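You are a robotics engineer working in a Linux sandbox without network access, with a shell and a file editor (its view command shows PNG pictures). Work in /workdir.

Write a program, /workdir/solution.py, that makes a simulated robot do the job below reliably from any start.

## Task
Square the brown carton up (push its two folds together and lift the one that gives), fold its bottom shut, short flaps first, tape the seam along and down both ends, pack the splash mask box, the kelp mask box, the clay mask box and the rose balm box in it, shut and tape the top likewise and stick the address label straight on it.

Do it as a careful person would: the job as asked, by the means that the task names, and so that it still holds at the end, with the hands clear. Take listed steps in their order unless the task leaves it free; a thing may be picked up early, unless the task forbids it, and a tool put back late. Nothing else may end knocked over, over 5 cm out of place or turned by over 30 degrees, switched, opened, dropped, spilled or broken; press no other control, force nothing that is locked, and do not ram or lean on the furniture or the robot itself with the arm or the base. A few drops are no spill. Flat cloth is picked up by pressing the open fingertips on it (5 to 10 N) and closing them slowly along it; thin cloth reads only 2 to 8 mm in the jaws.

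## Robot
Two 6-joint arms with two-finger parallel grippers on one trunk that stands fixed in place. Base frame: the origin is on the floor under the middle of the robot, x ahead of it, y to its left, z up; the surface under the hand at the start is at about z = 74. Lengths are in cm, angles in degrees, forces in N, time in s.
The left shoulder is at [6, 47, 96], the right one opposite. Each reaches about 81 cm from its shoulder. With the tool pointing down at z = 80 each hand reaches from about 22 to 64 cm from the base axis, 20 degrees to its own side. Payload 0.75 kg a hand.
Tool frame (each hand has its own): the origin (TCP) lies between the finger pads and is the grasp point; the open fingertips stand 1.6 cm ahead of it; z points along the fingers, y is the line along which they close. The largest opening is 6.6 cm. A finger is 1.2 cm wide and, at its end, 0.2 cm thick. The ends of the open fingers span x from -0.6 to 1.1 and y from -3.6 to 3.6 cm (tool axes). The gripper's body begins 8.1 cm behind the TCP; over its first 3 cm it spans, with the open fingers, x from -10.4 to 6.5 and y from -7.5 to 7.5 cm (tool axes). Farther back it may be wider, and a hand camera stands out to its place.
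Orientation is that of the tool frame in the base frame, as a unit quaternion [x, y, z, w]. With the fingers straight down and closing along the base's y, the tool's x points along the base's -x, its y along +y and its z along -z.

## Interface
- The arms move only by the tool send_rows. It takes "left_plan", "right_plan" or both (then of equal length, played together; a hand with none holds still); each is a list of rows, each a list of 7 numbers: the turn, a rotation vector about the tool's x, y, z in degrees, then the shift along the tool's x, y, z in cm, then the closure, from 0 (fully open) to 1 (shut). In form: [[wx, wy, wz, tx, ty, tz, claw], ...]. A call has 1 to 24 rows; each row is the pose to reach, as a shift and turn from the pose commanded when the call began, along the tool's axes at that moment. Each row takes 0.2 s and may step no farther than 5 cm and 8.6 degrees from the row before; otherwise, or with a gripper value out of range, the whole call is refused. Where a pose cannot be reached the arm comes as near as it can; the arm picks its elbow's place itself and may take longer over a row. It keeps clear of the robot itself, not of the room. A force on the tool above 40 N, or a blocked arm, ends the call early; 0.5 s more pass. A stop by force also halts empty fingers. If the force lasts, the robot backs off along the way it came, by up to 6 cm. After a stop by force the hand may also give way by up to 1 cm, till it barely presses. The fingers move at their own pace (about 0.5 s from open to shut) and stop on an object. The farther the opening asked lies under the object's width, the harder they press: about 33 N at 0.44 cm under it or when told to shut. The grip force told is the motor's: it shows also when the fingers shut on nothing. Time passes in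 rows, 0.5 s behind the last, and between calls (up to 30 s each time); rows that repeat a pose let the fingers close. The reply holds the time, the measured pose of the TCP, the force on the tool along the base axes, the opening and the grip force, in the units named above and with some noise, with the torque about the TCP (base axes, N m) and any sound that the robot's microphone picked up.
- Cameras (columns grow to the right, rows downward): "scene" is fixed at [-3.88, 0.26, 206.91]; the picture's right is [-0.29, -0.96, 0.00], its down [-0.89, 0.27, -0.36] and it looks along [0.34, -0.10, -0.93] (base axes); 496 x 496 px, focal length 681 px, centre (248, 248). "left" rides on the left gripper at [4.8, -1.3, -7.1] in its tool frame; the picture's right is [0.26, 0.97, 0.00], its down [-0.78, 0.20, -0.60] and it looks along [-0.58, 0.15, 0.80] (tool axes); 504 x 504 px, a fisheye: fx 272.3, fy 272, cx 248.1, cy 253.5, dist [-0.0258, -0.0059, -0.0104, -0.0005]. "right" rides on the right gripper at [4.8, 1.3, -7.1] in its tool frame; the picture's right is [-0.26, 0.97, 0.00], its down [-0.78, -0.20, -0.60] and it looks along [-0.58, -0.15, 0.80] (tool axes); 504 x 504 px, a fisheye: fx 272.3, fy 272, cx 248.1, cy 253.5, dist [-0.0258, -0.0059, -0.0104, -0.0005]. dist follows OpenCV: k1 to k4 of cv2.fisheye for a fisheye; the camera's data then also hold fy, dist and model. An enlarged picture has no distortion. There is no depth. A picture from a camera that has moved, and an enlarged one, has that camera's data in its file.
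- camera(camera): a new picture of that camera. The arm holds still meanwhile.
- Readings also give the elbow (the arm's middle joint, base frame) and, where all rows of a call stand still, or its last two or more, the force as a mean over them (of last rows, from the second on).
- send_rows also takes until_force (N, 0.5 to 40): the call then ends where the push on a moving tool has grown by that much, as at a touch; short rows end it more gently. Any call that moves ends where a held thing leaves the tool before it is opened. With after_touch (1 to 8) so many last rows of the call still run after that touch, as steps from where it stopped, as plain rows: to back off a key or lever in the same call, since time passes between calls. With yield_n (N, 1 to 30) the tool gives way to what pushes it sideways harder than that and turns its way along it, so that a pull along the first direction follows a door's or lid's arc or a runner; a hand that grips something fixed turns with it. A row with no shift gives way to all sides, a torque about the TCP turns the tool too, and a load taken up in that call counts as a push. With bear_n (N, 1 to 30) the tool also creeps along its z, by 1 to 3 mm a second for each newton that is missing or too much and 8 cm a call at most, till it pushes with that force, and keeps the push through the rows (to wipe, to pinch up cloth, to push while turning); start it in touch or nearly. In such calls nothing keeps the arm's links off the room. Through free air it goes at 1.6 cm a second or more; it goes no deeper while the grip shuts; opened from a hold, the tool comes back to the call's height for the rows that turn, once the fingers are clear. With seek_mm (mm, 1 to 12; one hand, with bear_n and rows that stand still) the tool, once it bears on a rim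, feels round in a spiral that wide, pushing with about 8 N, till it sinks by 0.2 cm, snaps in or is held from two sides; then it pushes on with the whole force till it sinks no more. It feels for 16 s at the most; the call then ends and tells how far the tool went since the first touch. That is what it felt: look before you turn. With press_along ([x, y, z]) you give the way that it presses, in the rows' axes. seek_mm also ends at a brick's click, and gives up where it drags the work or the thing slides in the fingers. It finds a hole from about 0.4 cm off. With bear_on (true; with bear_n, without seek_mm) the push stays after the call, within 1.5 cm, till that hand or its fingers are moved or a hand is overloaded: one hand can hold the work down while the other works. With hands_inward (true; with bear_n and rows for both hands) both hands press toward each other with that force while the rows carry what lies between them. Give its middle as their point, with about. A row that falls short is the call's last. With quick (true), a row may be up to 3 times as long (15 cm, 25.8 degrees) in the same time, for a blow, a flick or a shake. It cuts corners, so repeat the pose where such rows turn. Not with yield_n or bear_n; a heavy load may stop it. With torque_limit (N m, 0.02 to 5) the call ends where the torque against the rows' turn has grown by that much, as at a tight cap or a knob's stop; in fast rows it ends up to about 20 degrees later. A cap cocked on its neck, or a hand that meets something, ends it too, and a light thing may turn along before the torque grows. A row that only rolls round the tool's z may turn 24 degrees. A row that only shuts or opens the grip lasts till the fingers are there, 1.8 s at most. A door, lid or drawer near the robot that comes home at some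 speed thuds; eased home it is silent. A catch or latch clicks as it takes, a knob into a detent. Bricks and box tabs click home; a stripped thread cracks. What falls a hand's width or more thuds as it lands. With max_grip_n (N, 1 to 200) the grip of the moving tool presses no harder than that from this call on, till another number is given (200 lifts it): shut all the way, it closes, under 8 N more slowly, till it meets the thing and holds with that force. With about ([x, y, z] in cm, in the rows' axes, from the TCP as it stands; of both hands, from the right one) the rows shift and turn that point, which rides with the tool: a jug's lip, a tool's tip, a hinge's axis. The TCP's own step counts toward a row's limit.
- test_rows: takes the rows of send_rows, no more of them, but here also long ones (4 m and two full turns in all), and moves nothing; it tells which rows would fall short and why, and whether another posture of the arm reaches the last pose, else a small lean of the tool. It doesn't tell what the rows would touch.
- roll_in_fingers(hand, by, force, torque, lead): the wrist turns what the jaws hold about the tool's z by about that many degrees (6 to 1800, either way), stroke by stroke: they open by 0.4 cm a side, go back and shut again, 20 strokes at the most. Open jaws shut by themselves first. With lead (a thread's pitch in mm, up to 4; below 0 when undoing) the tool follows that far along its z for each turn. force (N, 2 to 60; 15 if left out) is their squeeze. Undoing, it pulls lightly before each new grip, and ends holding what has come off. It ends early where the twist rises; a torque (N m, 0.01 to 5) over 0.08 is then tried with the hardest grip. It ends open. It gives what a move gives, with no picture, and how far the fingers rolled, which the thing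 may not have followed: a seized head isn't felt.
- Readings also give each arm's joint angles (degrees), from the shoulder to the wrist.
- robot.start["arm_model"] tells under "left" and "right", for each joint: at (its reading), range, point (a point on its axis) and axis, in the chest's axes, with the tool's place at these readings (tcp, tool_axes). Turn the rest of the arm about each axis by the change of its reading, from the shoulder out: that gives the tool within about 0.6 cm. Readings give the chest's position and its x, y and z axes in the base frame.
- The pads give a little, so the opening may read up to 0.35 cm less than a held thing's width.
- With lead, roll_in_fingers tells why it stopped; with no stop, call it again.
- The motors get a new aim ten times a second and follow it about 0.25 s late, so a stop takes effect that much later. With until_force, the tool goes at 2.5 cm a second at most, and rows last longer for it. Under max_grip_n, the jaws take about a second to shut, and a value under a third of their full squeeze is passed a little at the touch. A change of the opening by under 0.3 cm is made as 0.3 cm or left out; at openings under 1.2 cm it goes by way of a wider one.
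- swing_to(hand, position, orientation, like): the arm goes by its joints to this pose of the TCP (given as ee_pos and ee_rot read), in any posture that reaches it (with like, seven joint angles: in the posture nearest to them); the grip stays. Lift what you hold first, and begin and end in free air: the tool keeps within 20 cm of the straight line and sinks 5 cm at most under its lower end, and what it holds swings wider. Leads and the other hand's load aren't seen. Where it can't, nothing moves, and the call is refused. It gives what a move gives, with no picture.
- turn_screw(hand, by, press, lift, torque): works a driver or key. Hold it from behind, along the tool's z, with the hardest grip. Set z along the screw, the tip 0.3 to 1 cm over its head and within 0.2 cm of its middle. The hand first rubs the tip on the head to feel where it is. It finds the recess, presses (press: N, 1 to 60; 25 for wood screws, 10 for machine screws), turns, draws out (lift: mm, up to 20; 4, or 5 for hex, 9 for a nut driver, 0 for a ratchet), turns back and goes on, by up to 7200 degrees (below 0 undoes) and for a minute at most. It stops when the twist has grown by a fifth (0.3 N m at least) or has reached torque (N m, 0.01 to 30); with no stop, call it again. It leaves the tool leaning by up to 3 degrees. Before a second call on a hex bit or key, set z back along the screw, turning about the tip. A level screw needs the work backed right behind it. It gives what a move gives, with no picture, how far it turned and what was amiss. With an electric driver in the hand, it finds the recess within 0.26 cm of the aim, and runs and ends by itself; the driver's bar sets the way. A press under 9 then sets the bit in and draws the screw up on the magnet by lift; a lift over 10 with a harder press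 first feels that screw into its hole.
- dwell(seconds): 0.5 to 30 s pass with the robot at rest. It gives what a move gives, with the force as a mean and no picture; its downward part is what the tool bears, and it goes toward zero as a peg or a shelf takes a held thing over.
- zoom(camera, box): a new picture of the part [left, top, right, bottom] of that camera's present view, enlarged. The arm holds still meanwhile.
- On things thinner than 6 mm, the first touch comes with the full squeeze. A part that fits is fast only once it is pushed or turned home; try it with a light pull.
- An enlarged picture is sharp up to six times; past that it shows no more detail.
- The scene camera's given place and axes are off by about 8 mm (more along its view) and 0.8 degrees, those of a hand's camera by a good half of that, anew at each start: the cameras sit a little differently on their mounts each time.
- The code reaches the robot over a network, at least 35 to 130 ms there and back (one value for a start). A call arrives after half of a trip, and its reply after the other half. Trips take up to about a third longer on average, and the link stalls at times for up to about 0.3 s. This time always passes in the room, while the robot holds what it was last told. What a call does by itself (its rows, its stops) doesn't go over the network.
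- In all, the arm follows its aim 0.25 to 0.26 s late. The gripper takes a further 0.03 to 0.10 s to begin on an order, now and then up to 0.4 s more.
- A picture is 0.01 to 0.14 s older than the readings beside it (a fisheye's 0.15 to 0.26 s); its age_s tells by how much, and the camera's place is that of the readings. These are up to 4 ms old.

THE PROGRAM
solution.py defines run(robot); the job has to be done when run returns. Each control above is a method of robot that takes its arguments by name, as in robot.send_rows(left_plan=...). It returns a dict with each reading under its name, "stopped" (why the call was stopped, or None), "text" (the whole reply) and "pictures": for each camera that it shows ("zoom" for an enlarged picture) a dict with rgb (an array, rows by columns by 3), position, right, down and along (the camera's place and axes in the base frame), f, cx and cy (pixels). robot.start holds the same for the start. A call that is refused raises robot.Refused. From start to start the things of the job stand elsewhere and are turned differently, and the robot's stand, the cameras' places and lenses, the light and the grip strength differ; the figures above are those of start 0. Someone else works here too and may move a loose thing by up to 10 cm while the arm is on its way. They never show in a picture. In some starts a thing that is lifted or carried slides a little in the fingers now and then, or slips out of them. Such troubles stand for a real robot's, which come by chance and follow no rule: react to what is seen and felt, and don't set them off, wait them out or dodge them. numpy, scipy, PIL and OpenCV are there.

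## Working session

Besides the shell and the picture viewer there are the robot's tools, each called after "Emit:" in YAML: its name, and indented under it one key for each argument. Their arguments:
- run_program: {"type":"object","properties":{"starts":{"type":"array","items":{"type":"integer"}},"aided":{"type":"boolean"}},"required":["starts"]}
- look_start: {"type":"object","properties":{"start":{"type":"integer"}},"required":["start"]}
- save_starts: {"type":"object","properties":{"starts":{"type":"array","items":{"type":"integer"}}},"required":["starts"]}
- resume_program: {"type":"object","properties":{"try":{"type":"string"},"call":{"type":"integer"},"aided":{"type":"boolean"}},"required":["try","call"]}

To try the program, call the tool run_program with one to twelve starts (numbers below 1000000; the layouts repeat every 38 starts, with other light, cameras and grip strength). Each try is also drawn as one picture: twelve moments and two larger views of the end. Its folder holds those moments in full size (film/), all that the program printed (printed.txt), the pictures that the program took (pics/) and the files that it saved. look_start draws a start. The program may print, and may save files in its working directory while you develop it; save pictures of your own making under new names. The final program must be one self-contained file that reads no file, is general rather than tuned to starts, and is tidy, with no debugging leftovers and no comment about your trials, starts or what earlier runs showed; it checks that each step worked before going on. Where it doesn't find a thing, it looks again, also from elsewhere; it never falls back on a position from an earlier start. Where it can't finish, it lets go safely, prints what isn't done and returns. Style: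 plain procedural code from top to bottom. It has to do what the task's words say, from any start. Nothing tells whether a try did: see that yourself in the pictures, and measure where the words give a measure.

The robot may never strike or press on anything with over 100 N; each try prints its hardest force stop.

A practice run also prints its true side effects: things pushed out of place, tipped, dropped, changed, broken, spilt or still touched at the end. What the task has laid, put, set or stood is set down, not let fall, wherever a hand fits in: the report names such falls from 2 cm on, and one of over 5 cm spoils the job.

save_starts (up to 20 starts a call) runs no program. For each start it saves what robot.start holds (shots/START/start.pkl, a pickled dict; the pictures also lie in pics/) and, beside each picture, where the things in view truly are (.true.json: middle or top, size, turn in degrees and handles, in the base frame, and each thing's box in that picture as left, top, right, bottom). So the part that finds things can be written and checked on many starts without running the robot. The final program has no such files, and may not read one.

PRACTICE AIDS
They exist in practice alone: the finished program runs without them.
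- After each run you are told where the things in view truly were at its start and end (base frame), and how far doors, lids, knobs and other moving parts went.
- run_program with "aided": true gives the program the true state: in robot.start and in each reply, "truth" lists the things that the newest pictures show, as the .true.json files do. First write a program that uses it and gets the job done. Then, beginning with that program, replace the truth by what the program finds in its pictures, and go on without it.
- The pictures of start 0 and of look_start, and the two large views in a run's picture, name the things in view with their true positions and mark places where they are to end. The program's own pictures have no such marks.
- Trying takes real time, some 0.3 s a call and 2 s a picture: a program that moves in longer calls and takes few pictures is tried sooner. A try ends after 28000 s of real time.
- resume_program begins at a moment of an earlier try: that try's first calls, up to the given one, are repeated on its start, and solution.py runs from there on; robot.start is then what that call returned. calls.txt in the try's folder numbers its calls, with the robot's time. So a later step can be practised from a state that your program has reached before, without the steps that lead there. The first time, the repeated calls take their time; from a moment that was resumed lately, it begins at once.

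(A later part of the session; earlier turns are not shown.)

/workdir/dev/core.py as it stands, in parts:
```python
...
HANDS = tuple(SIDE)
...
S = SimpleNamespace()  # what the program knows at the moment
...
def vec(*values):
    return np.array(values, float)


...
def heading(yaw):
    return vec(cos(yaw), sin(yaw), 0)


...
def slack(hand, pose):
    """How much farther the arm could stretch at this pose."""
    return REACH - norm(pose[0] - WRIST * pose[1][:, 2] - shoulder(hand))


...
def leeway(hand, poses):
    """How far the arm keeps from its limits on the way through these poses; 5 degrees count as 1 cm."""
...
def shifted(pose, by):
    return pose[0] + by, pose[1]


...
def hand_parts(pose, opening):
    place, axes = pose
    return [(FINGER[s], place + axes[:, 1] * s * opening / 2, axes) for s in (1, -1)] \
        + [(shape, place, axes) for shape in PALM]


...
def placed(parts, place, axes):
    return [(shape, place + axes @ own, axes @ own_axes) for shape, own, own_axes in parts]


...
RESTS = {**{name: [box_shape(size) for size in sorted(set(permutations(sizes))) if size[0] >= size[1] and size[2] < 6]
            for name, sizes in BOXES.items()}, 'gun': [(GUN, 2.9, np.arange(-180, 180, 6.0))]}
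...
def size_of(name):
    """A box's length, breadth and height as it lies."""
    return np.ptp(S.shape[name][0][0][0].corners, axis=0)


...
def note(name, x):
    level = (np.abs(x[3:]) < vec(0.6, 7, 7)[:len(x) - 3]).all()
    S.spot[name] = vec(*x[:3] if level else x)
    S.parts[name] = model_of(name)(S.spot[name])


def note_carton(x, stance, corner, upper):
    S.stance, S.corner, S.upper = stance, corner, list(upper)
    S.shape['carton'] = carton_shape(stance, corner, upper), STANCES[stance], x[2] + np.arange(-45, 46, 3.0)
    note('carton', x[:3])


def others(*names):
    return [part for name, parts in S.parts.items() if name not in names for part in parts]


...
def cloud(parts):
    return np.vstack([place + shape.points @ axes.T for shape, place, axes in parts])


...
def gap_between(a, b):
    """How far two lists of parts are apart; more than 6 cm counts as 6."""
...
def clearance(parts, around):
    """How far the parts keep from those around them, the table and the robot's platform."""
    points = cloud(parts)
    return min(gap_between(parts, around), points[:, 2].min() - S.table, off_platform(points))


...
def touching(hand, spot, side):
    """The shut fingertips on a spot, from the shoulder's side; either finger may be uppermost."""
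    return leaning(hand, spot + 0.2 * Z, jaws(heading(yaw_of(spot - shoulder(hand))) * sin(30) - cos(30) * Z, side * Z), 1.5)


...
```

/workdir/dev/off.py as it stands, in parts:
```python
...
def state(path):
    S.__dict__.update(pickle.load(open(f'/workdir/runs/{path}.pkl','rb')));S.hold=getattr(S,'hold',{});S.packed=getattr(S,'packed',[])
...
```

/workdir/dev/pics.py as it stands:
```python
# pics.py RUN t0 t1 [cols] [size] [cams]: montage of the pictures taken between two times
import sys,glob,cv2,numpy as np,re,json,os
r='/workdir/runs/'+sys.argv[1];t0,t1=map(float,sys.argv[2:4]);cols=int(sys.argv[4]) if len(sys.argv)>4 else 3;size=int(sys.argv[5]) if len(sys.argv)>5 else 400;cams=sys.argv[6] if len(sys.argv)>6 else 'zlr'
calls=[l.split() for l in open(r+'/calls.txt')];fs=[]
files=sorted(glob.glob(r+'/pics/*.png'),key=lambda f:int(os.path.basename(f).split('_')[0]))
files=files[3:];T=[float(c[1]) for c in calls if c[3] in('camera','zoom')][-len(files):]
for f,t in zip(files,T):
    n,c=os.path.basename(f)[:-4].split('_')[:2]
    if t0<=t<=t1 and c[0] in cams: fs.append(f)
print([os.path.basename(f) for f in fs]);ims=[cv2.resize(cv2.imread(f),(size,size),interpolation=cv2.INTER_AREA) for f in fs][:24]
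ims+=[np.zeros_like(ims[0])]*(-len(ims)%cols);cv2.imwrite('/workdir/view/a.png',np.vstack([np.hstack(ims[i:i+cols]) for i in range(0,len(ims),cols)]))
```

Emit:
resume_program:
  try: "130_start117"
  call: 703
  aided: true

```text
start 117: the program ran to its end; ended at 1823 s after 562 calls; force stops 0; side effects: none; picture: runs/133_start117/film.png
truly, at the start (base frame, cm): brown carton middle [41.1, -11.6, 74.2], turned -101.0 degrees; splash mask box middle [33.8, 8.7, 76.3], turned 11.0 degrees; brown carton inside top [36.3, -10.7, 81.8], turned -101.0 degrees; kelp mask box middle [62.7, 6.4, 75.8], turned 107.0 degrees; clay mask box middle [34.8, 29.1, 76.3], turned -79.0 degrees; rose balm box middle [32.0, 18.6, 75.6], turned 73.0 degrees; address label middle [48.6, 27.0, 81.5], turned -90.0 degrees; label feeder middle [51.2, 27.0, 77.7], turned -90.0 degrees; brown carton left bottom flap middle [33.0, -6.4, 74.8], turned to 0.0 degrees (shut 90.0, open 0.0); brown carton front bottom flap middle [31.9, -9.8, 74.2], turned to 0.0 degrees (shut 90.0, open 0.0); brown carton back bottom flap middle [29.1, -24.5, 75.1], turned to 0.0 degrees (shut 90.0, open 0.0); brown carton left wall middle [41.8, -8.2, 74.8], turned to 2.0 degrees (shut 90.0, open 0.0); brown carton back wall middle [38.3, -26.3, 75.1], turned to 178.0 degrees (shut 90.0, open 0.0); small pink bowl middle [33.2, 46.7, 75.8], turned -90.0 degrees; white clay brush middle [49.5, 51.7, 81.0], turned -90.0 degrees; pink massage stone middle [43.2, 51.8, 78.5], turned -90.0 degrees
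truly, at the end (base frame, cm): brown carton middle [35.4, -15.5, 79.7], turned 147.0 degrees; address label middle [41.5, -6.4, 85.6], turned -123.0 degrees; white clay brush middle [49.5, 51.7, 81.0], turned -90.0 degrees; pink massage stone middle [43.2, 51.8, 78.5], turned -90.0 degrees; jade face roller middle [55.1, 51.8, 80.8], turned -90.0 degrees; small pink bowl middle [33.2, 46.7, 75.8], turned -90.0 degrees; red tape gun middle [45.2, -50.7, 76.9], turned 8.0 degrees; drying stand middle [48.7, 51.7, 75.5], turned -90.0 degrees
truly, parts that move: brown carton left bottom flap turns from 90 (shut) to 0 (open) degrees: 0 at the start, 0 to 149.6 on the way, 89.7 at the end; brown carton front bottom flap turns from 90 (shut) to 0 (open) degrees: 0 at the start, -38.8 to 90.5 on the way, 90 at the end; brown carton back bottom flap turns from 90 (shut) to 0 (open) degrees: 0 at the start, -46.6 to 90.5 on the way, 90 at the end; brown carton left wall turns from 90 (shut) to 0 (open) degrees: 2 at the start, 2 to 135 on the way, 89.9 at the end; brown carton back wall turns from 90 (shut) to 0 (open) degrees: 178 at the start, 45 to 178 on the way, 90 at the end; brown carton left top flap turns from 90 (shut) to 0 (open) degrees: 0 at the start, 0 to 135.3 on the way, 90 at the end; brown carton front top flap turns from 90 (shut) to 0 (open) degrees: 0 at the start, -72 to 90.3 on the way, 89.9 at the end; brown carton back top flap turns from 90 (shut) to 0 (open) degrees: 0 at the start, -73.3 to 90.3 on the way, 90.3 at the end
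SAVED s6 1282.9
SAVED s7 1508.8
SAVED s8 1723.8
SAVED s9 1815.5
The carton is packed, taped and labelled.
```

```bash
cd /workdir; grep -E "^(topple|touching|stroked|find|TROUBLE|==|pack|nudge|nudged|heard|shift|missed|right_gun|drag|in t|strip)|snap" runs/131_start135/log.txt | sed 's/  */ /g; s/\[ /[/g; s/ \]/]/g; s/rip/r/g' | cut -c1-150; echo; grep -E "^(topple|touching|stroked|find|TROUBLE|==|pack|nudge|nudged|heard|shift|missed|right_gun|drag|in t|strip|bent|see)" runs/132_start137/log.txt | sed 's/  */ /g; s/\[ /[/g; s/ \]/]/g; s/rip/r/g' | cut -c1-150 | head -34;  echo; grep -E "^(topple|touching|stroked|find|TROUBLE|==|pack|nudge|nudged|heard|shift|missed|right_gun|drag|strip)" runs/133_start117/log.txt | sed 's/  */ /g; s/\[ /[/g; s/ \]/]/g; s/rip/r/g' | cut -c1-150
```

```text
find gun None 0.56 next ['0.45'] cpu 28
find gun None 0.42 next ['0.39'] cpu 140
find gun [59.36 -66.78 0.98 2.56 -4.84 89.59] 0.50 next ['0.37'] cpu 252
== 4 tape the bottom 1318.8 cpu 253
topple gun right [59.36 -66.78 0.98 2.56 -4.84 89.59] [-0.02 1. 0.]
touching t1361.1 r tip[58.9 -65.69 85.16] lag[0.16 -0.07 0.3] r[-0.3 0.4 -0.] push[0. 0. -5.5] F[-0.2 -0.1 7.1] w0.0 q[-17. 28. 94. -17. 26. 105.] 
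stroked t1363.5 r tip[58.64 -57.27 84.02] lag[0.58 -1.18 1.02] r[0.1 1.8 1.] push[-0. 1.5 -5.5] F[2.8 1. -0.4] w0.0 q[-11. 27. 98. -0. 27. 90.] 
find gun [59.41 -60.68 6.84 -0.28 0.6 -0.78] 0.65 next [] cpu 269
str [-0.07 0.16] 0.60
== 5 turn the carton over 1465.5 cpu 278
== 6 pack the boxes 1587.2 cpu 289
pack splash mask box 22 ('right', array([0. , 4.7 , 0.74, 0. , 20.]))
in t1728.0 r tip[41.88 1.59 79.39] lag[-0.03 -0.04 -0.4] r[0.2 -0.2 -0.1] push[0. 0. 0.] F[-2.6 -2.8 -1.3] w4.66 q[55. 46. 70. -8. 43. 88.] 
packed splash mask box [0. 4.7 0.74 0. 20.] expected [42.4 2.65 -26.37] seen [42.62 3.02 -26.02] 0.78 [42.8, 2.6, 77.1]
pack kelp mask box 14 ('left', array([0. , -3.4 , 0.74, 0. , -16.]))
find kelp mask box None 0.56 next ['0.33'] cpu 296
find kelp mask box None 0.42 next ['0.42'] cpu 344
find kelp mask box None 0.42 next ['0.41'] cpu 359
TROUBLE the kelp mask box is not to be seen 1871.3
pack kelp mask box 14 ('left', array([0. , -3.4 , 0.74, 0. , -16.]))
find kelp mask box None 0.56 next ['0.31'] cpu 364
find kelp mask box [42.41 15.33 91.08 0.38 0.35 18.25] 0.53 next ['0.39'] cpu 417
TROUBLE the kelp mask box does not lie flat on the table 1941.1
shift kelp mask box left [42.41 15.33 91.08 0.38 0.35 18.25] [47.55 16.44 90.] lasting
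pack kelp mask box 17 ('left', array([1.5 , -3.4 , 0.74, 0. , -16.]))
in t2061.2 l tip[40.69 -4.96 78.63] lag[-0.28 0.28 -0.75] r[-0.8 -0.5 -0.3] push[0. 0. 0.] F[-3.6 4.5 -0.7] w5.5 q[51. 64. 35. 15. 74. -159.] 
packed kelp mask box [1.5 -3.4 0.74 0. -16.] expected [40.1 -5.29 -26.51] seen [40.44 -5.21 -24.91] 0.63 [40.6, -5.6, 76.4]
pack clay mask box 26 ('left', array([0. , 3.95, 5.44, 90. , 0.]))
in t2115.6 l tip[41.88 1.99 81.79] lag[0.18 0.13 0.1] r[-0.6 0.3 -0.2] push[0. 0. 0.] F[0.1 -0.6 -0.7] w5.54 q[51. 55. 45. 1. 80. -65.] 
packed clay mask box [0. 3.95 5.44 90. 0.] expected [42.05 2.12 63.54] seen [41.98 2.28 63.98] 0.74 [42.1, 1.8, 81.7]
pack rose balm box 16 ('left', array([0. , -2.85, 4.34, 90. , 0.]))
in t2154.2 l tip[39.28 -4.18 80.22] lag[-0.27 0.21 -0.13] r[-0.6 0.1 0.] push[0. 0. 0.] F[-3.1 4.9 0.5] w4.82 q[55. 64. 30. 7. 82. -63.] 
packed rose balm box [0. -2.85 4.34 90. 0.] expected [39.02 -3.97 63.75] seen [38.27 -4.23 64.12] 0.58 [39.1, -4.8, 79.7]
== 7 fold the top shut 2169.7 cpu 424
== 8 tape the top 2326.2 cpu 426
 ! 2441.5 {'heard': 'snap, r'}
 ! 2489.3 {'heard': 'snap, r'}
 ! 2494.5 {'heard': 'snap'}
-19.4 12.0 24 r1 [-20.2 -0.2 10.7] L22 ax [-1. 1.] mine [-18.4 -0.1 11.1] F [1. -1. -6.] w 2.29 rsnap
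heard 4 4 rsnap, rrrrrrrrrrrrrrsnap, rsnap
TROUBLE the tape broke on its way 2505.6
 ! 2676.5 {'heard': 'snap, r'}
 ! 2680.6 {'heard': 'snap'}
-19.4 12.0 24 r1 [-20.8 -0.3 11.1] L22 ax [-1. 1.] mine [-19.1 -0.1 11.5] F [2. -2. -6.] w 2.27 rsnap
heard 4 4 rrrrrrrrrrrrrrrsnap, rsnap
str [-0.01 -0.02] 0.60
== 9 stick the label on 2746.6 cpu 441

== 6 pack the boxes 1165.0 cpu 0
pack kelp mask box 25 ('left', array([0. , -3.4 , 0.74, 0. , -16.]))
find kelp mask box [50.73 30.21 5.01 -0. -0.31 -0.72] 0.72 next ['0.39'] cpu 3
pack kelp mask box 30 ('left', array([0. , -3.4 , 0.74, 0. , -16.]))
in t1227.8 l tip[35.94 -4.39 79.44] lag[-0.16 0.26 -0.71] r[-0.8 -0.6 -0.4] push[0. 0. 0.] F[-2.6 4.8 -0.5] w3.47 q[53. 60. 41. 18. 78. -157.] 
see 1244.3 [36.81 -1.94 -25.07] corner 91.4 [-42. 0. -42. 0.] 0.60
packed kelp mask box [0. -3.4 0.74 0. -16.] expected [35.37 -5.02 -25.14] seen [35.57 -4.55 -29.49] 0.69 [34.8, -4.9, 77.5]
pack clay mask box 33 ('left', array([0. , 3.95, 5.44, 90. , 0.]))
in t1273.3 l tip[38.69 1.8 82.09] lag[-0.21 -0.16 -0.24] r[-0.5 -0.4 -0.4] push[0. 0. 0.] F[0.4 -0.7 -1.] w5.53 q[54. 49. 55. -0. 75. -61.] 
see 1286.3 [36.81 -1.94 -25.05] corner 91.4 [-42. 0. -42. 0.] 0.60
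packed clay mask box [0. 3.95 5.44 90. 0.] expected [38.48 1.64 64.93] seen [38.74 1.89 64.9] 0.65 [38.1, 1.5, 81.7]
pack rose balm box 29 ('left', array([0. , -2.85, 6.24, 90. , 0.]))
in t1314.5 l tip[35.63 -4.49 81.66] lag[-0.03 -0.03 -0.42] r[0.1 -0.7 -0.4] push[0. 0. 0.] F[-2.8 4.6 -0.2] w4.63 q[60. 64. 28. -1. 88. -55.] 
see 1327.2 [36.81 -1.94 -25.07] corner 91.4 [-42. 0. -42. 0.] 0.60
packed rose balm box [0. -2.85 6.24 90. 0.] expected [35.6 -4.52 64.95] seen [35.64 -4.51 64.73] 0.66 [34.9, -4.8, 81.8]
== 7 fold the top shut 1329.6 cpu 6
bent t1360.5 l tip[30.53 1.16 82.35] lag[-0.9 0.26 -1.02] r[-1.1 -0.8 0.7] push[-5. 3.5 -7.5] F[9.7 -6. 13.6] w0.0 q[65. 34. 83. -8. 54. -135.] 
see 1407.2 [36.81 -1.95 -25.32] corner 91.8 [-41. 83. -45. 77.] 0.60
bent t1436.4 l tip[43.49 5.19 90.71] lag[0. 0. 0.] r[0. 0. 0.] push[0. 0. 0.] F[-0.4 2.7 1.3] w0.0 q[52. 21. 97. -26. 24. 57.] stopped in row 7 (right
see 1449.4 [39.26 -1.18 -28.03] corner 90.9 [4. 82. -0. 76.] 0.57
bent t1475.3 l tip[45.82 5.86 90.47] lag[0. 0. 0.] r[0. 0. 0.] push[0. 0. 0.] F[0.7 1.1 1.4] w0.0 q[48. 23. 95. -14. 23. 42.] stopped in row 7 (right 
see 1488.0 [41.39 -0.21 -30.79] corner 90.5 [4. 83. 2. 76.] 0.59
bent t1515.9 l tip[48.08 6.79 90.55] lag[0. 0. 0.] r[0. 0. 0.] push[0. 0. 0.] F[1.2 1.1 1.7] w0.0 q[44. 24. 93. -3. 22. 26.] stopped in row 8 (right h
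see 1528.5 [43.82 0.76 -36.14] corner 86.8 [4. 85. 2. 72.] 0.52
TROUBLE the flaps do not stay bent 1528.5
see 1556.7 [43.48 1.01 -35.95] corner 90.4 [4. 83. 3. 68.] 0.62
bent t1590.4 l tip[38.63 4.57 84.58] lag[-1.56 1.1 -3.25] r[-2.3 -4.4 -2.7] push[-2.9 2.4 -11.4] F[12.4 -11.3 30.7] w0.0 q[54. 32. 83. -6. 51. -161.] 
see 1639.2 [43.41 0.98 -36.08] corner 90.6 [6. 83. 3. 69.] 0.59
bent t1672.9 l tip[38.74 4.65 84.55] lag[-1.74 1. -3.21] r[-1.9 -4.3 -2.2] push[-3.7 2.7 -11.1] F[12.5 -11.8 27.4] w0.0 q[54. 32. 83. -6. 51. -161.] 
see 1721.5 [43.32 0.98 -35.98] corner 90.9 [6. 83. 3. 68.] 0.58
bent t1755.5 l tip[38.59 4.67 84.57] lag[-1.69 0.97 -3.24] r[-2.1 -4.2 -2.2] push[-3.7 2.6 -11.1] F[12.3 -11.4 29.1] w0.0 q[54. 32. 83. -6. 51. -160.]
see 1804.1 [43.22 1.01 -35.86] corner 91.2 [6. 83. 3. 76.] 0.60
bent t1832.7 l tip[50.18 7.99 90.63] lag[0. 0. 0.] r[0. 0. 0.] push[0. 0. 0.] F[-0.3 1.3 0.4] w0.0 q[40. 25. 91. 12. 23. 6.] stopped in row 8 (right h
see 1845.3 [45.14 2.33 -38.6] corner 90.8 [6. 83. 3. 70.] 0.57

== 6 pack the boxes 978.5 cpu 0
pack splash mask box 24 ('left', array([0. , 4.7 , 0.74, 0. , 20.]))
packed splash mask box [0. 4.7 0.74 0. 20.] expected [38.82 2.28 -25.69] seen [38.43 1.94 -25.41] 0.77 [39.0, 2.0, 77.1]
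nudge splash mask box left 0.05 0.49
nudged t1145.3 l tip[37.15 -0.48 78.3] lag[0.18 0.11 -0.09] r[-0.2 -0.4 -0.5] push[0. 0. 0.] F[2.9 -6.3 -0.5] w0.0 q[57. 54. 53. -0. 72. 120.] 
packed splash mask box [0. 4.7 0.74 0. 20.] expected [38.84 2.29 -25.77] seen [38.56 2.42 -25.29] 0.77 [39.1, 2.5, 77.1]
pack kelp mask box 15 ('left', array([0. , -3.4 , 0.74, 0. , -16.]))
packed kelp mask box [0. -3.4 0.74 0. -16.] expected [35.46 -4.55 -25.67] seen [36.27 -3.94 -20.18] 0.71 [36.8, -3.9, 76.5]
pack clay mask box 25 ('left', array([0. , 3.95, 5.44, 90. , 0.]))
packed clay mask box [0. 3.95 5.44 90. 0.] expected [38.76 1.77 61.26] seen [38.64 1.76 62.16] 0.72 [39.2, 1.8, 81.7]
pack rose balm box 16 ('right', array([0. , -2.85, 4.34, 90. , 0.]))
packed rose balm box [0. -2.85 4.34 90. 0.] expected [35.49 -4.17 61.23] seen [35.89 -4.25 60.94] 0.69 [36.4, -4.2, 79.9]
== 7 fold the top shut 1282.9 cpu 9
== 8 tape the top 1508.8 cpu 17
heard 4 4 rrrrrrrrrrr, rrrsnap
str [-0.03 0.07] 0.48
== 9 stick the label on 1723.8 cpu 29
```

```bash
cd /workdir; sed 's/  */ /g; s/\[ /[/g; s/ \]/]/g; s/rip/r/g' runs/131_start135/log.txt | grep -A60 "^== 8" | grep -E "^[-0-9]|snap|gun fit" | head -14 | cut -c1-150; echo;  sed 's/  */ /g; s/\[ /[/g; s/ \]/]/g; s/rip/r/g' runs/131_start135/log.txt | grep -A60 "^TROUBLE the tape broke" | grep -E "^[-0-9]|snap|gun fit" | head -9 | cut -c1-150; echo; sed 's/  */ /g; s/\[ /[/g; s/ \]/]/g; s/rip/r/g' runs/133_start117/log.txt | grep -A60 "^== 8" | grep -E "^[-0-9]|snap|gun fit" | head -9 | cut -c1-150
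cat > /tmp/t1.py <<'E'
exec(open('/workdir/dev/off.py').read())
log=print
state('130_start137/s5')
note_carton(vec(36.81,-1.94,-25.14),'upright',91.5,(-41,0,-42,0));name='kelp mask box'
print({k:v for k,v in S.spot.items()})
S.shape[name]=[s for s in RESTS[name] if s[1]>2][0];note(name,vec(50.73,30.21,5.01));print(size_of(name))
x, around = S.spot[name], others(name)
top = vec(*x[:2], cloud(S.parts[name][:1])[:, 2].max())
height, first = top[2] - S.table, heading(x[2] + 90)
for fall, hand, side in product((first, -first), HANDS, (1, -1)):
    way = [touching(hand, top + distance * fall, side) for distance in (0.7, 0.7 + 0.7 * height)]
    swept = [part for share in (0.5, 0.85) for part in placed(S.parts[name], share * height * fall, np.eye(3))]
    print(fall,hand,side,[(round(slack(hand,p),1),round(leeway(hand,[shifted(p,7*Z),p]),1),round(clearance(hand_parts(p,0),around),1)) for p in way],gap_between(swept,around))
E
python3 /tmp/t1.py
```

```text
0 span 0.2 [-0.78 -0.35 -0.15] [-0.04 0.4 0.31]
3 span 0.2 [-0.77 -0.64 0.22] [0.12 -0.09 -0.16]
25.3 t2402.3 r tip[50.84 -61.47 90.98] lag[-0. 0.04 -0.31] r[-0.2 -0.7 0.1] push[0. 0. 4.] F[0. -0.2 -5.6] w2.18 q[-26. 11. 109. 29. 38. 124.] 
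 gun fit [0.1 7.47 -1.04 0.3 0.01 0.11] 0.63
16.4 0.3 -5 r0 [16.3 -1. -0.6] L-4 ax [-1. 2.] mine [16.1 -0.3 -1.1] F [4. 5. -4.] w 2.18 
12.4 0.3 -5 r1 [12.6 -0.8 -0.] L-2 ax [0. 1.] mine [11.4 -0.1 -0.1] F [7. 2. -4.] w 2.22 r
 ! 2441.5 {'heard': 'snap, r'}
11.4 4.3 -5 r2 [12.7 -0.4 3.7] L1 ax [-2. 1.] mine [10.6 0.1 3.7] F [4. 0. -7.] w 2.3 , rr
10.0 8.8 -5 r1 [10.5 -0.6 8.2] L-3 ax [-1. 1.] mine [10.1 -0.1 8.1] F [2. 4. -3.] w 2.18 iprr
9.0 6.8 -5 r1 [9.5 -0.6 7.] L-3 ax [-1. 1.] mine [9.3 -0. 6.8] F [3. 2. 4.] w 2.18 iprr
9.0 6.8 -5 r0 [9.3 -0.6 7.] L-3 ax [-1. 1.] mine [9.2 -0.1 6.8] F [2. 1. 3.] w 2.18 iprr
-2.0 6.8 -5 r4 [-2.1 -0.5 7.] L-4 ax [-1. 1.] mine [-2.2 -0.1 6.8] F [3. 2. 5.] w 2.18 iprr
-11.3 6.8 44 r4 [-10.1 -0.5 7.] L50 ax [-1. 1.] mine [-10.8 0.1 6.4] F [2. -2. -0.] w 2.21 iprr
-13.0 7.0 54 r0 [-12.4 -0.3 6.2] L58 ax [-0. 1.] mine [-12.4 0. 6.4] F [3. -3. -4.] w 2.18 iprr

24.5 t2588.3 r tip[51.36 -61.81 90.81] lag[0.02 0.55 -0.01] r[-0.3 -0.3 -0.9] push[0. 0. 4.] F[0.4 -0.5 -6.1] w2.18 q[-26. 12. 107. 28. 38. 126.] 
 gun fit [0.13 6.97 -2.04 0.33 -0.11 0.01] 0.65
16.4 0.3 -5 r0 [17. -1. -1.] L-4 ax [-2. 2.] mine [16.7 -0.5 -1.4] F [3. 3. -4.] w 2.18 
12.4 0.3 -5 r1 [12.8 -0.5 0.4] L-2 ax [1. 0.] mine [11.5 0.2 0.4] F [6. 2. -4.] w 2.21 r
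11.5 4.3 -5 r2 [12.8 -0.8 4.1] L1 ax [0. 1.] mine [10.5 -0.2 4.2] F [5. -0. -6.] w 2.3 iprr
10.0 8.8 -5 r0 [10.3 -0.5 9.] L-3 ax [-2. 1.] mine [10. -0.1 8.8] F [3. 4. -3.] w 2.18 iprr
9.0 6.8 -5 r1 [9.3 -0.6 7.] L-3 ax [-2. 1.] mine [9. -0.2 6.8] F [3. 3. 2.] w 2.18 iprr
9.0 6.8 -5 r0 [9.1 -0.7 7.] L-3 ax [-1. 1.] mine [8.8 -0.2 6.8] F [1. 0. 2.] w 2.18 iprr
-2.0 6.8 -5 r4 [-2.4 -0.1 7.] L-3 ax [-3. 1.] mine [-2.7 0.1 6.9] F [2. 3. 1.] w 2.18 iprr

0 span -0.1 [-0.46 -0.29 0.11] [0.35 -0.07 0.53]
4 span -0.1 [-0.8 -0.7 -0.24] [-0.34 -0.2 -0.33]
21.9 t1576.4 r tip[40.69 -52.24 90.93] lag[0.17 -0.09 0.15] r[-0.4 0.2 0.2] push[0. 0. 4.] F[0.6 0. -6.4] w2.18 q[-16. -11. 136. 24. 30. 137.] 
 gun fit [-0.62 4.82 1.84 0.29 0. 0.39] 0.62
16.4 0.3 -5 r0 [15.9 0.1 -0.6] L-8 ax [-3. 2.] mine [15.8 -0.5 -1.1] F [3. 4. -5.] w 2.18 
12.4 0.3 -5 r1 [12.9 0.7 0.3] L-2 ax [-1. 0.] mine [10.8 0.4 0.4] F [7. 3. -4.] w 2.35 r
11.2 4.3 -5 r2 [13. 0.1 4.1] L-0 ax [1. 1.] mine [10.2 -0.1 4.2] F [5. 0. -7.] w 2.38 iprr
10.0 8.8 -5 r1 [10. -0.1 8.9] L-6 ax [-0. 1.] mine [9.9 -0. 8.7] F [3. 4. -2.] w 2.18 iprr
9.0 6.8 -5 r1 [9.1 -0.1 6.9] L-6 ax [-2. 2.] mine [8.9 -0.1 6.6] F [2. 4. 1.] w 2.18 iprr
{'carton': array([ 36.81,  -1.94, -25.14]), 'feeder': array([  66.81,   22.56, -100.8 ]), 'gun': array([ 55.73, -44.14,  21.97]), 'splash mask box': array([ 30.  , -42.04,  88.92]), 'kelp mask box': array([ 51.  ,  31.97, 179.91]), 'clay mask box': array([47.99, 22.7 , 68.35]), 'rose balm box': array([36.06, 26.92, 24.89])}
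[10.5  3.6  5.5]
[-0.09  1.    0.  ] left 1 [(23.8, np.float64(-0.4), np.float64(3.6)), (25.3, np.float64(-0.7), np.float64(5.3))] 3.685464789295877
[-0.09  1.    0.  ] left -1 [(23.8, np.float64(-0.4), np.float64(3.6)), (25.3, np.float64(-0.7), np.float64(5.3))] 3.685464789295877
[-0.09  1.    0.  ] right 1 [(-11.6, -11.6, np.float64(0.3)), (-14.8, -14.8, np.float64(0.2))] 3.685464789295877
[-0.09  1.    0.  ] right -1 [(-11.6, -11.6, np.float64(0.3)), (-14.8, -14.8, np.float64(0.2))] 3.685464789295877
[ 0.09 -1.   -0.  ] left 1 [(23.2, np.float64(-0.2), np.float64(2.4)), (21.4, np.float64(0.2), np.float64(0.6))] -0.9000000000000057
[ 0.09 -1.   -0.  ] left -1 [(23.2, np.float64(-0.2), np.float64(2.7)), (21.4, np.float64(0.2), np.float64(0.6))] -0.9000000000000057
[ 0.09 -1.   -0.  ] right 1 [(-10.5, -10.5, np.float64(-0.3)), (-7.4, -7.4, np.float64(-2.1))] -0.9000000000000057
[ 0.09 -1.   -0.  ] right -1 [(-10.5, -10.5, np.float64(-0.3)), (-7.4, -7.4, np.float64(-2.1))] -0.9000000000000057
```

```bash
cd /workdir; python3 dev/pics.py 131_start135 1745 1795 4 400 zlr; sed 's/  */ /g; s/\[ /[/g; s/ \]/]/g' runs/131_start135/log.txt | grep -A22 "^== 6" | cut -c1-130
```

```text
['1203_zoom.png', '1204_left.png', '1207_zoom.png', '1211_left.png', '1214_left.png', '1217_left.png']
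== 6 pack the boxes 1587.2 cpu 289
slide [40.55 -2. -18.] room 1.7 [-0.33 15.94 0.]
0 span 0.2 [-0.37 -0.57 0.24] [-0.5 0.44 0.27]
 1607.4 C[41.8, -13.5, 79.8]y-180t90 fbf=90 kbf=90 kw=91 lbf=90 lw=89 rbf=90
2 span 0.2 [-0.58 -0.58 0.04] [-0.21 0.35 0.47]
 1610.2 C[38.3, -9.3, 79.7]y160t89 fbf=90 kbf=90 kw=91 lbf=90 lw=89 rbf=90
see 1624.6 [40.34 -1.66 -18.54] corner 91.1 [-0. -0. 0. -0.] 0.59
 true 1624.6 C[38.0, -9.4, 79.7]y160t90 fbf=90 kbf=90 kw=91 rbf=90 rw=89
crease spreading_way ['1.7', '2.6']
bent t1651.4 l tip[46.41 10.53 87.83] lag[-0.18 -0.27 -0.22] r[-0.2 -0.1 0.5] push[2.4 0.4 -7.4] F[1.3 -3.2 3.9] w0.0 q[42. 22. 10
 t1651.4 r tip[34.56 -13.86 87.69] lag[-0.11 0.28 -0.08] r[-0.5 -1.3 0.] push[0.3 2.5 -12.7] F[2.5 1.8 4.8] w0.0 q[33. 28. 92. 35.
 1651.4 C[37.1, -9.0, 79.7]y153t90 fbf=90 ftf=-72 kbf=90 ktf=-71 kw=91 lw=89 rw=89
see 1695.8 [40.31 -1.56 -26.37] corner 91.3 [-44. -0. -41. -0.] 0.59
 true 1695.8 C[37.1, -9.0, 79.7]y153t90 fbf=90 ftf=-41 kbf=90 ktf=-41 kw=91 rbf=90 rw=89
pack splash mask box 22 ('right', array([0. , 4.7 , 0.74, 0. , 20.]))
confirm 1708.9 splash True [34.51 -50.78 269.68] d [0.11 0.04 0.23] 0.62
in t1728.0 r tip[41.88 1.59 79.39] lag[-0.03 -0.04 -0.4] r[0.2 -0.2 -0.1] push[0. 0. 0.] F[-2.6 -2.8 -1.3] w4.66 q[55. 46. 70. -8.
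see 1742.5 [40.37 -1.44 -26.47] corner 91.6 [-44. -0. -40. -0.] 0.58
 true 1742.5 C[37.1, -8.9, 79.7]y153t90 fbf=90 ftf=-41 kbf=90 ktf=-41 kw=91 rbf=90 rw=89
packed splash mask box [0. 4.7 0.74 0. 20.] expected [42.4 2.65 -26.37] seen [42.62 3.02 -26.02] 0.78 [42.8, 2.6, 77.1]
pack kelp mask box 14 ('left', array([0. , -3.4 , 0.74, 0. , -16.]))
find kelp mask box None 0.56 next ['0.33'] cpu 296
find kelp mask box None 0.42 next ['0.42'] cpu 344
```

View /workdir/view/a.png

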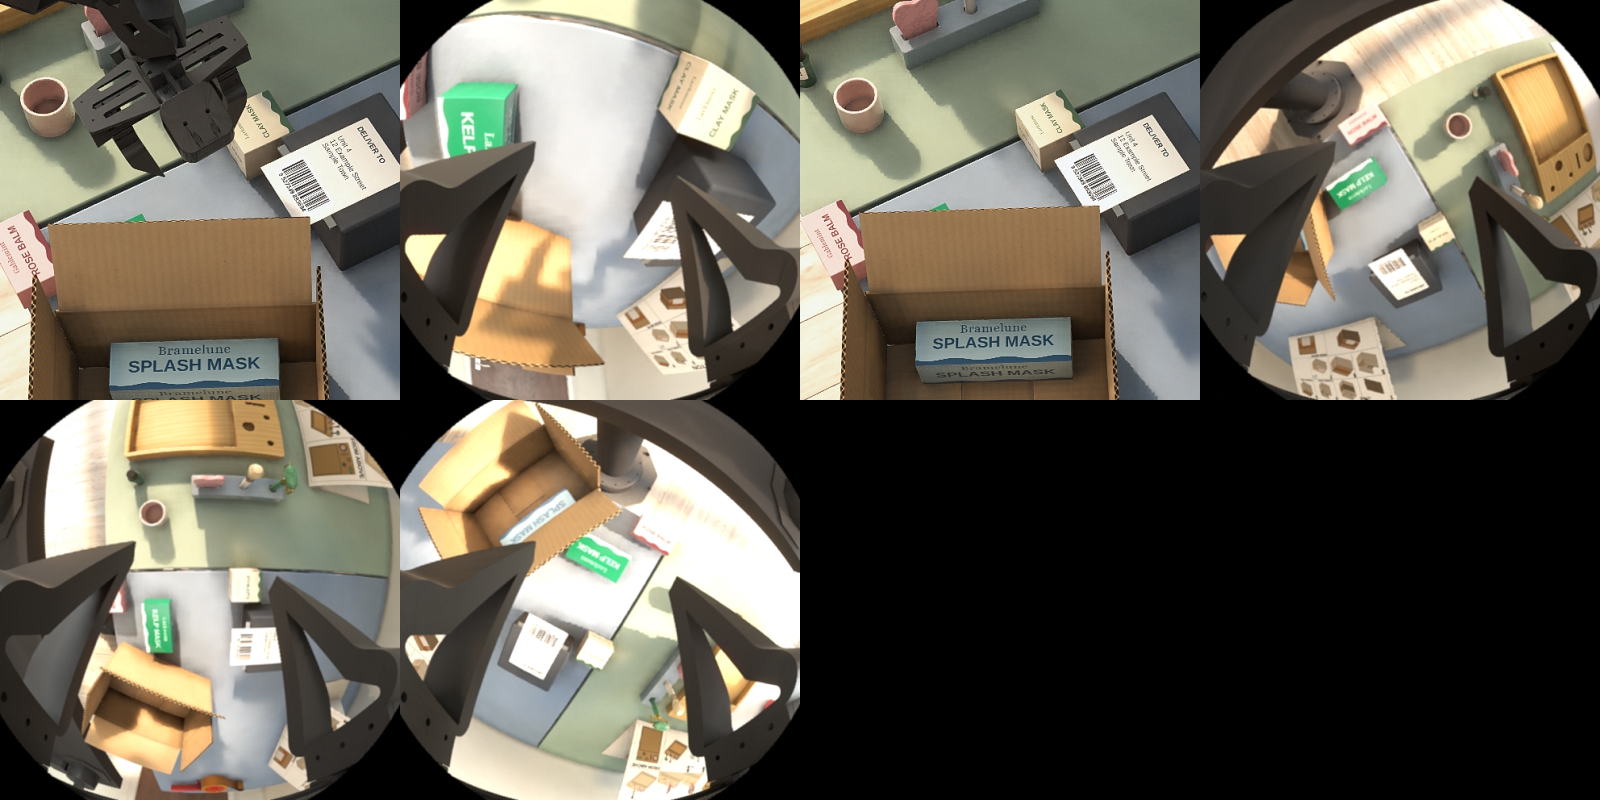

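```bash
cd /workdir; cat src/c_fit.py | sed -n 1,132p | grep -n "def search" -A42; grep -n "def fit" -A40 src/c_fit.py; grep -n "def facing" -A14 src/c_fit.py;  grep -n "def in_sight" -A10 src/*.py
```

```text
103:def search(model, middle, radius, turns, views, count=6):
104-    """The likeliest places within the radius and turns of a model. Its parameters are x and y and then
105-    those of a turn, which begin with the yaw."""
106-    turns = np.reshape(turns, (len(turns), -1))
107-    ticks = np.arange(-radius, radius + 0.1, 0.6)
108-    grid = np.array([[(x, y, 0)] for x in ticks for y in ticks if np.hypot(x, y) <= radius])
109-    total, number = np.zeros((2, len(turns), len(grid)))
110-    for view in views:
111-        maps, shrink = edge_maps(view, 0.7 * view.focal[0] / norm(vec(*middle[:2], TABLE) - view.origin))
112-        for k, own in enumerate(turns):
113-            parts = model(vec(*middle[:2], *own))
114-            pieces = outline(parts)
115-            pieces = pieces[facing(view, pieces, parts)]
116-            pieces = pieces[::1 + len(pieces) // 50]
117-            points = grid + pieces[:, 0]
118-            pixels = project(view, points)
119-            way = project(view, points + pieces[:, 1]) - pixels
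120-            direction = np.round(np.degrees(np.arctan2(way[..., 1], way[..., 0])) / 15).astype(int) % 12
121-            seen = in_sight(view, points, pixels)
122-            cell = np.clip(pixels / shrink, 0, vec(*maps.shape[:0:-1]) - 1).astype(int)
123-            total[k] += (maps[direction, cell[..., 1], cell[..., 0]] * seen).sum(1)
124-            number[k] += seen.sum(1)
125-    score, found = total / (number + 0.3 * number.max() + 1), []
126-    period = 360 if np.ptp(turns[:, 0]) > 180 else 180
127-    for _ in range(count):
128-        k, i = np.unravel_index(score.argmax(), score.shape)
129-        found.append(vec(*(middle[:2] + grid[i, 0, :2]), *turns[k]))
130-        alike = (np.abs(wrap(turns[:, 0] - turns[k, 0], period)) < 25) & (turns[:, 1:] == turns[k, 1:]).all(1)
131-        score[np.ix_(alike, np.linalg.norm(grid[:, 0] - grid[i], axis=1) < 2)] = -1
132-    return found
57:def fit(model, x, spread, views, around=(), scales=(1, 0.35, 0.1)):
58-    """Moves a model's parameters, by about their spread at most, till its edges lie on those of the
59-    pictures. Returns them and how well the pictures bear them out, from 0 to 1."""
60-    x, spread, chance = np.array(x, float), np.array(spread, float), np.random.default_rng(0)
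61-    gone, support = np.zeros(len(x)), 0.0
62-    for scale in scales:
63-        seen = sightings(model, x, spread * scale, views, around)
64-        if not seen:
65-            return x, 0.0
66-        where, clear, effect, exact = seen
67-        blur = np.hypot(exact, 0.25 * np.linalg.norm(effect, axis=1))
68-
69-        def matches(step, tolerance):
70-            return clear * np.exp(-0.5 * (((step @ effect.T)[..., None] - where) / tolerance[:, None]) ** 2)
71-
72-        trials = np.vstack([np.zeros(len(x)), chance.normal(size=(300, len(x)))])
73-        step = trials[np.argmax(matches(trials, blur).max(2).sum(1) - 0.5 * ((gone + trials * scale) ** 2).sum(1))]
74-        for share in (1, 1, 0.6, 0.3, 0.1, 0):
75-            tolerance = exact + share * (blur - exact)
76-            match = matches(step, tolerance)
77-            aim = where[np.arange(len(where)), match.argmax(1)]
78-            weighed = effect.T * match.max(1) / tolerance ** 2
79-            step = np.linalg.solve(weighed @ effect + scale ** 2 * np.eye(len(x)), weighed @ aim - scale * gone)
80-        x, gone = x + step * scale * spread, gone + step * scale
81-        support = matches(step, 1.3 * exact).max(1).sum() / (len(where) + 4)
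82-    return x, float(support)
83-
84-
85-def edge_maps(view, grain):
86-    """How clear a straight edge lies near each pixel, for twelve directions; grain is in pixels."""
87-    shrink = max(1.0, grain / 3)
88-    tone = cv2.resize(view.tone, None, fx=1 / shrink, fy=1 / shrink, interpolation=cv2.INTER_AREA)
89-    dx, dy = cv2.Sobel(tone, -1, 1, 0) / 4, cv2.Sobel(tone, -1, 0, 1) / 4
90-    maps = []
91-    for angle in np.arange(12) * 15:
92-        stroke = np.zeros((9, 9), np.float32)
93-        for t in np.linspace(-4, 4, 17):
94-            stroke[round(4 + t * sin(angle)), round(4 + t * cos(angle))] += 1 / 17
95-        across, along = (np.linalg.norm(cv2.filter2D(dx * a + dy * b, -1, stroke), axis=-1)
96-                         for a, b in ((sin(angle), -cos(angle)), (cos(angle), sin(angle))))
97-        slope = np.maximum(across - along, 0).astype(np.float32)
12:def facing(view, pieces, parts):
13-    """Which pieces of edges the parts themselves leave open to the camera."""
14-    middle, _, a, b = pieces.swapaxes(0, 1)
15-    back = view.origin - middle
16-    one, other = (a * back).sum(1) > 0, (b * back).sum(1) > 0
17-    return np.where((a * b).sum(1) < 0.8, one | other, one ^ other) \
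18-        & (first_hit(parts, view.origin, -unit(back)) > np.linalg.norm(back, axis=1) - 0.3)
19-
20-
21-def edges_near(view, pieces, shifts):
22-    """The picture's edges beside each piece: how far off (pixels) and how clear they are, how far
23-    each of the shifts moves the piece across itself, and how exact a match can be."""
24-    line = project(view, pieces[:, :1] + pieces[:, 1:2] * np.linspace(-0.8, 0.8, 7)[:, None])
25-    across = unit(line[:, -1] - line[:, 0] + 1e-9)[:, ::-1] * vec(1, -1)
26-    effect = ((project(view, pieces[:, 0] + 0.01 * shifts) - line[:, 3]) * across).sum(-1).T / 0.01
src/b_vision.py:151:def in_sight(view, points, pixels):
src/b_vision.py-152-    inside = ((pixels > 3) & (pixels < vec(*view.rgb.shape[1::-1]) - 3)).all(-1)
src/b_vision.py-153-    cell = np.clip(pixels // 4, 0, vec(*view.depth.shape[::-1]) - 1).astype(int)
src/b_vision.py-154-    return inside & (view.depth[cell[..., 1], cell[..., 0]] > np.linalg.norm(points - view.origin, axis=-1))
src/b_vision.py-155-
src/b_vision.py-156-
src/b_vision.py-157-def looking(hand, eye, target, up=Z):
src/b_vision.py-158-    """The tool's pose that puts the hand's camera at `eye`, facing `target`."""
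src/b_vision.py-159-    s = SIDE[hand]
src/b_vision.py-160-    axes = tool(target - eye, -up) @ tool(vec(-0.58, 0.15 * s, 0.8), vec(-0.78, 0.2 * s, -0.6)).T
src/b_vision.py-161-    return eye - axes @ vec(4.8, -1.3 * s, -7.1), axes
```

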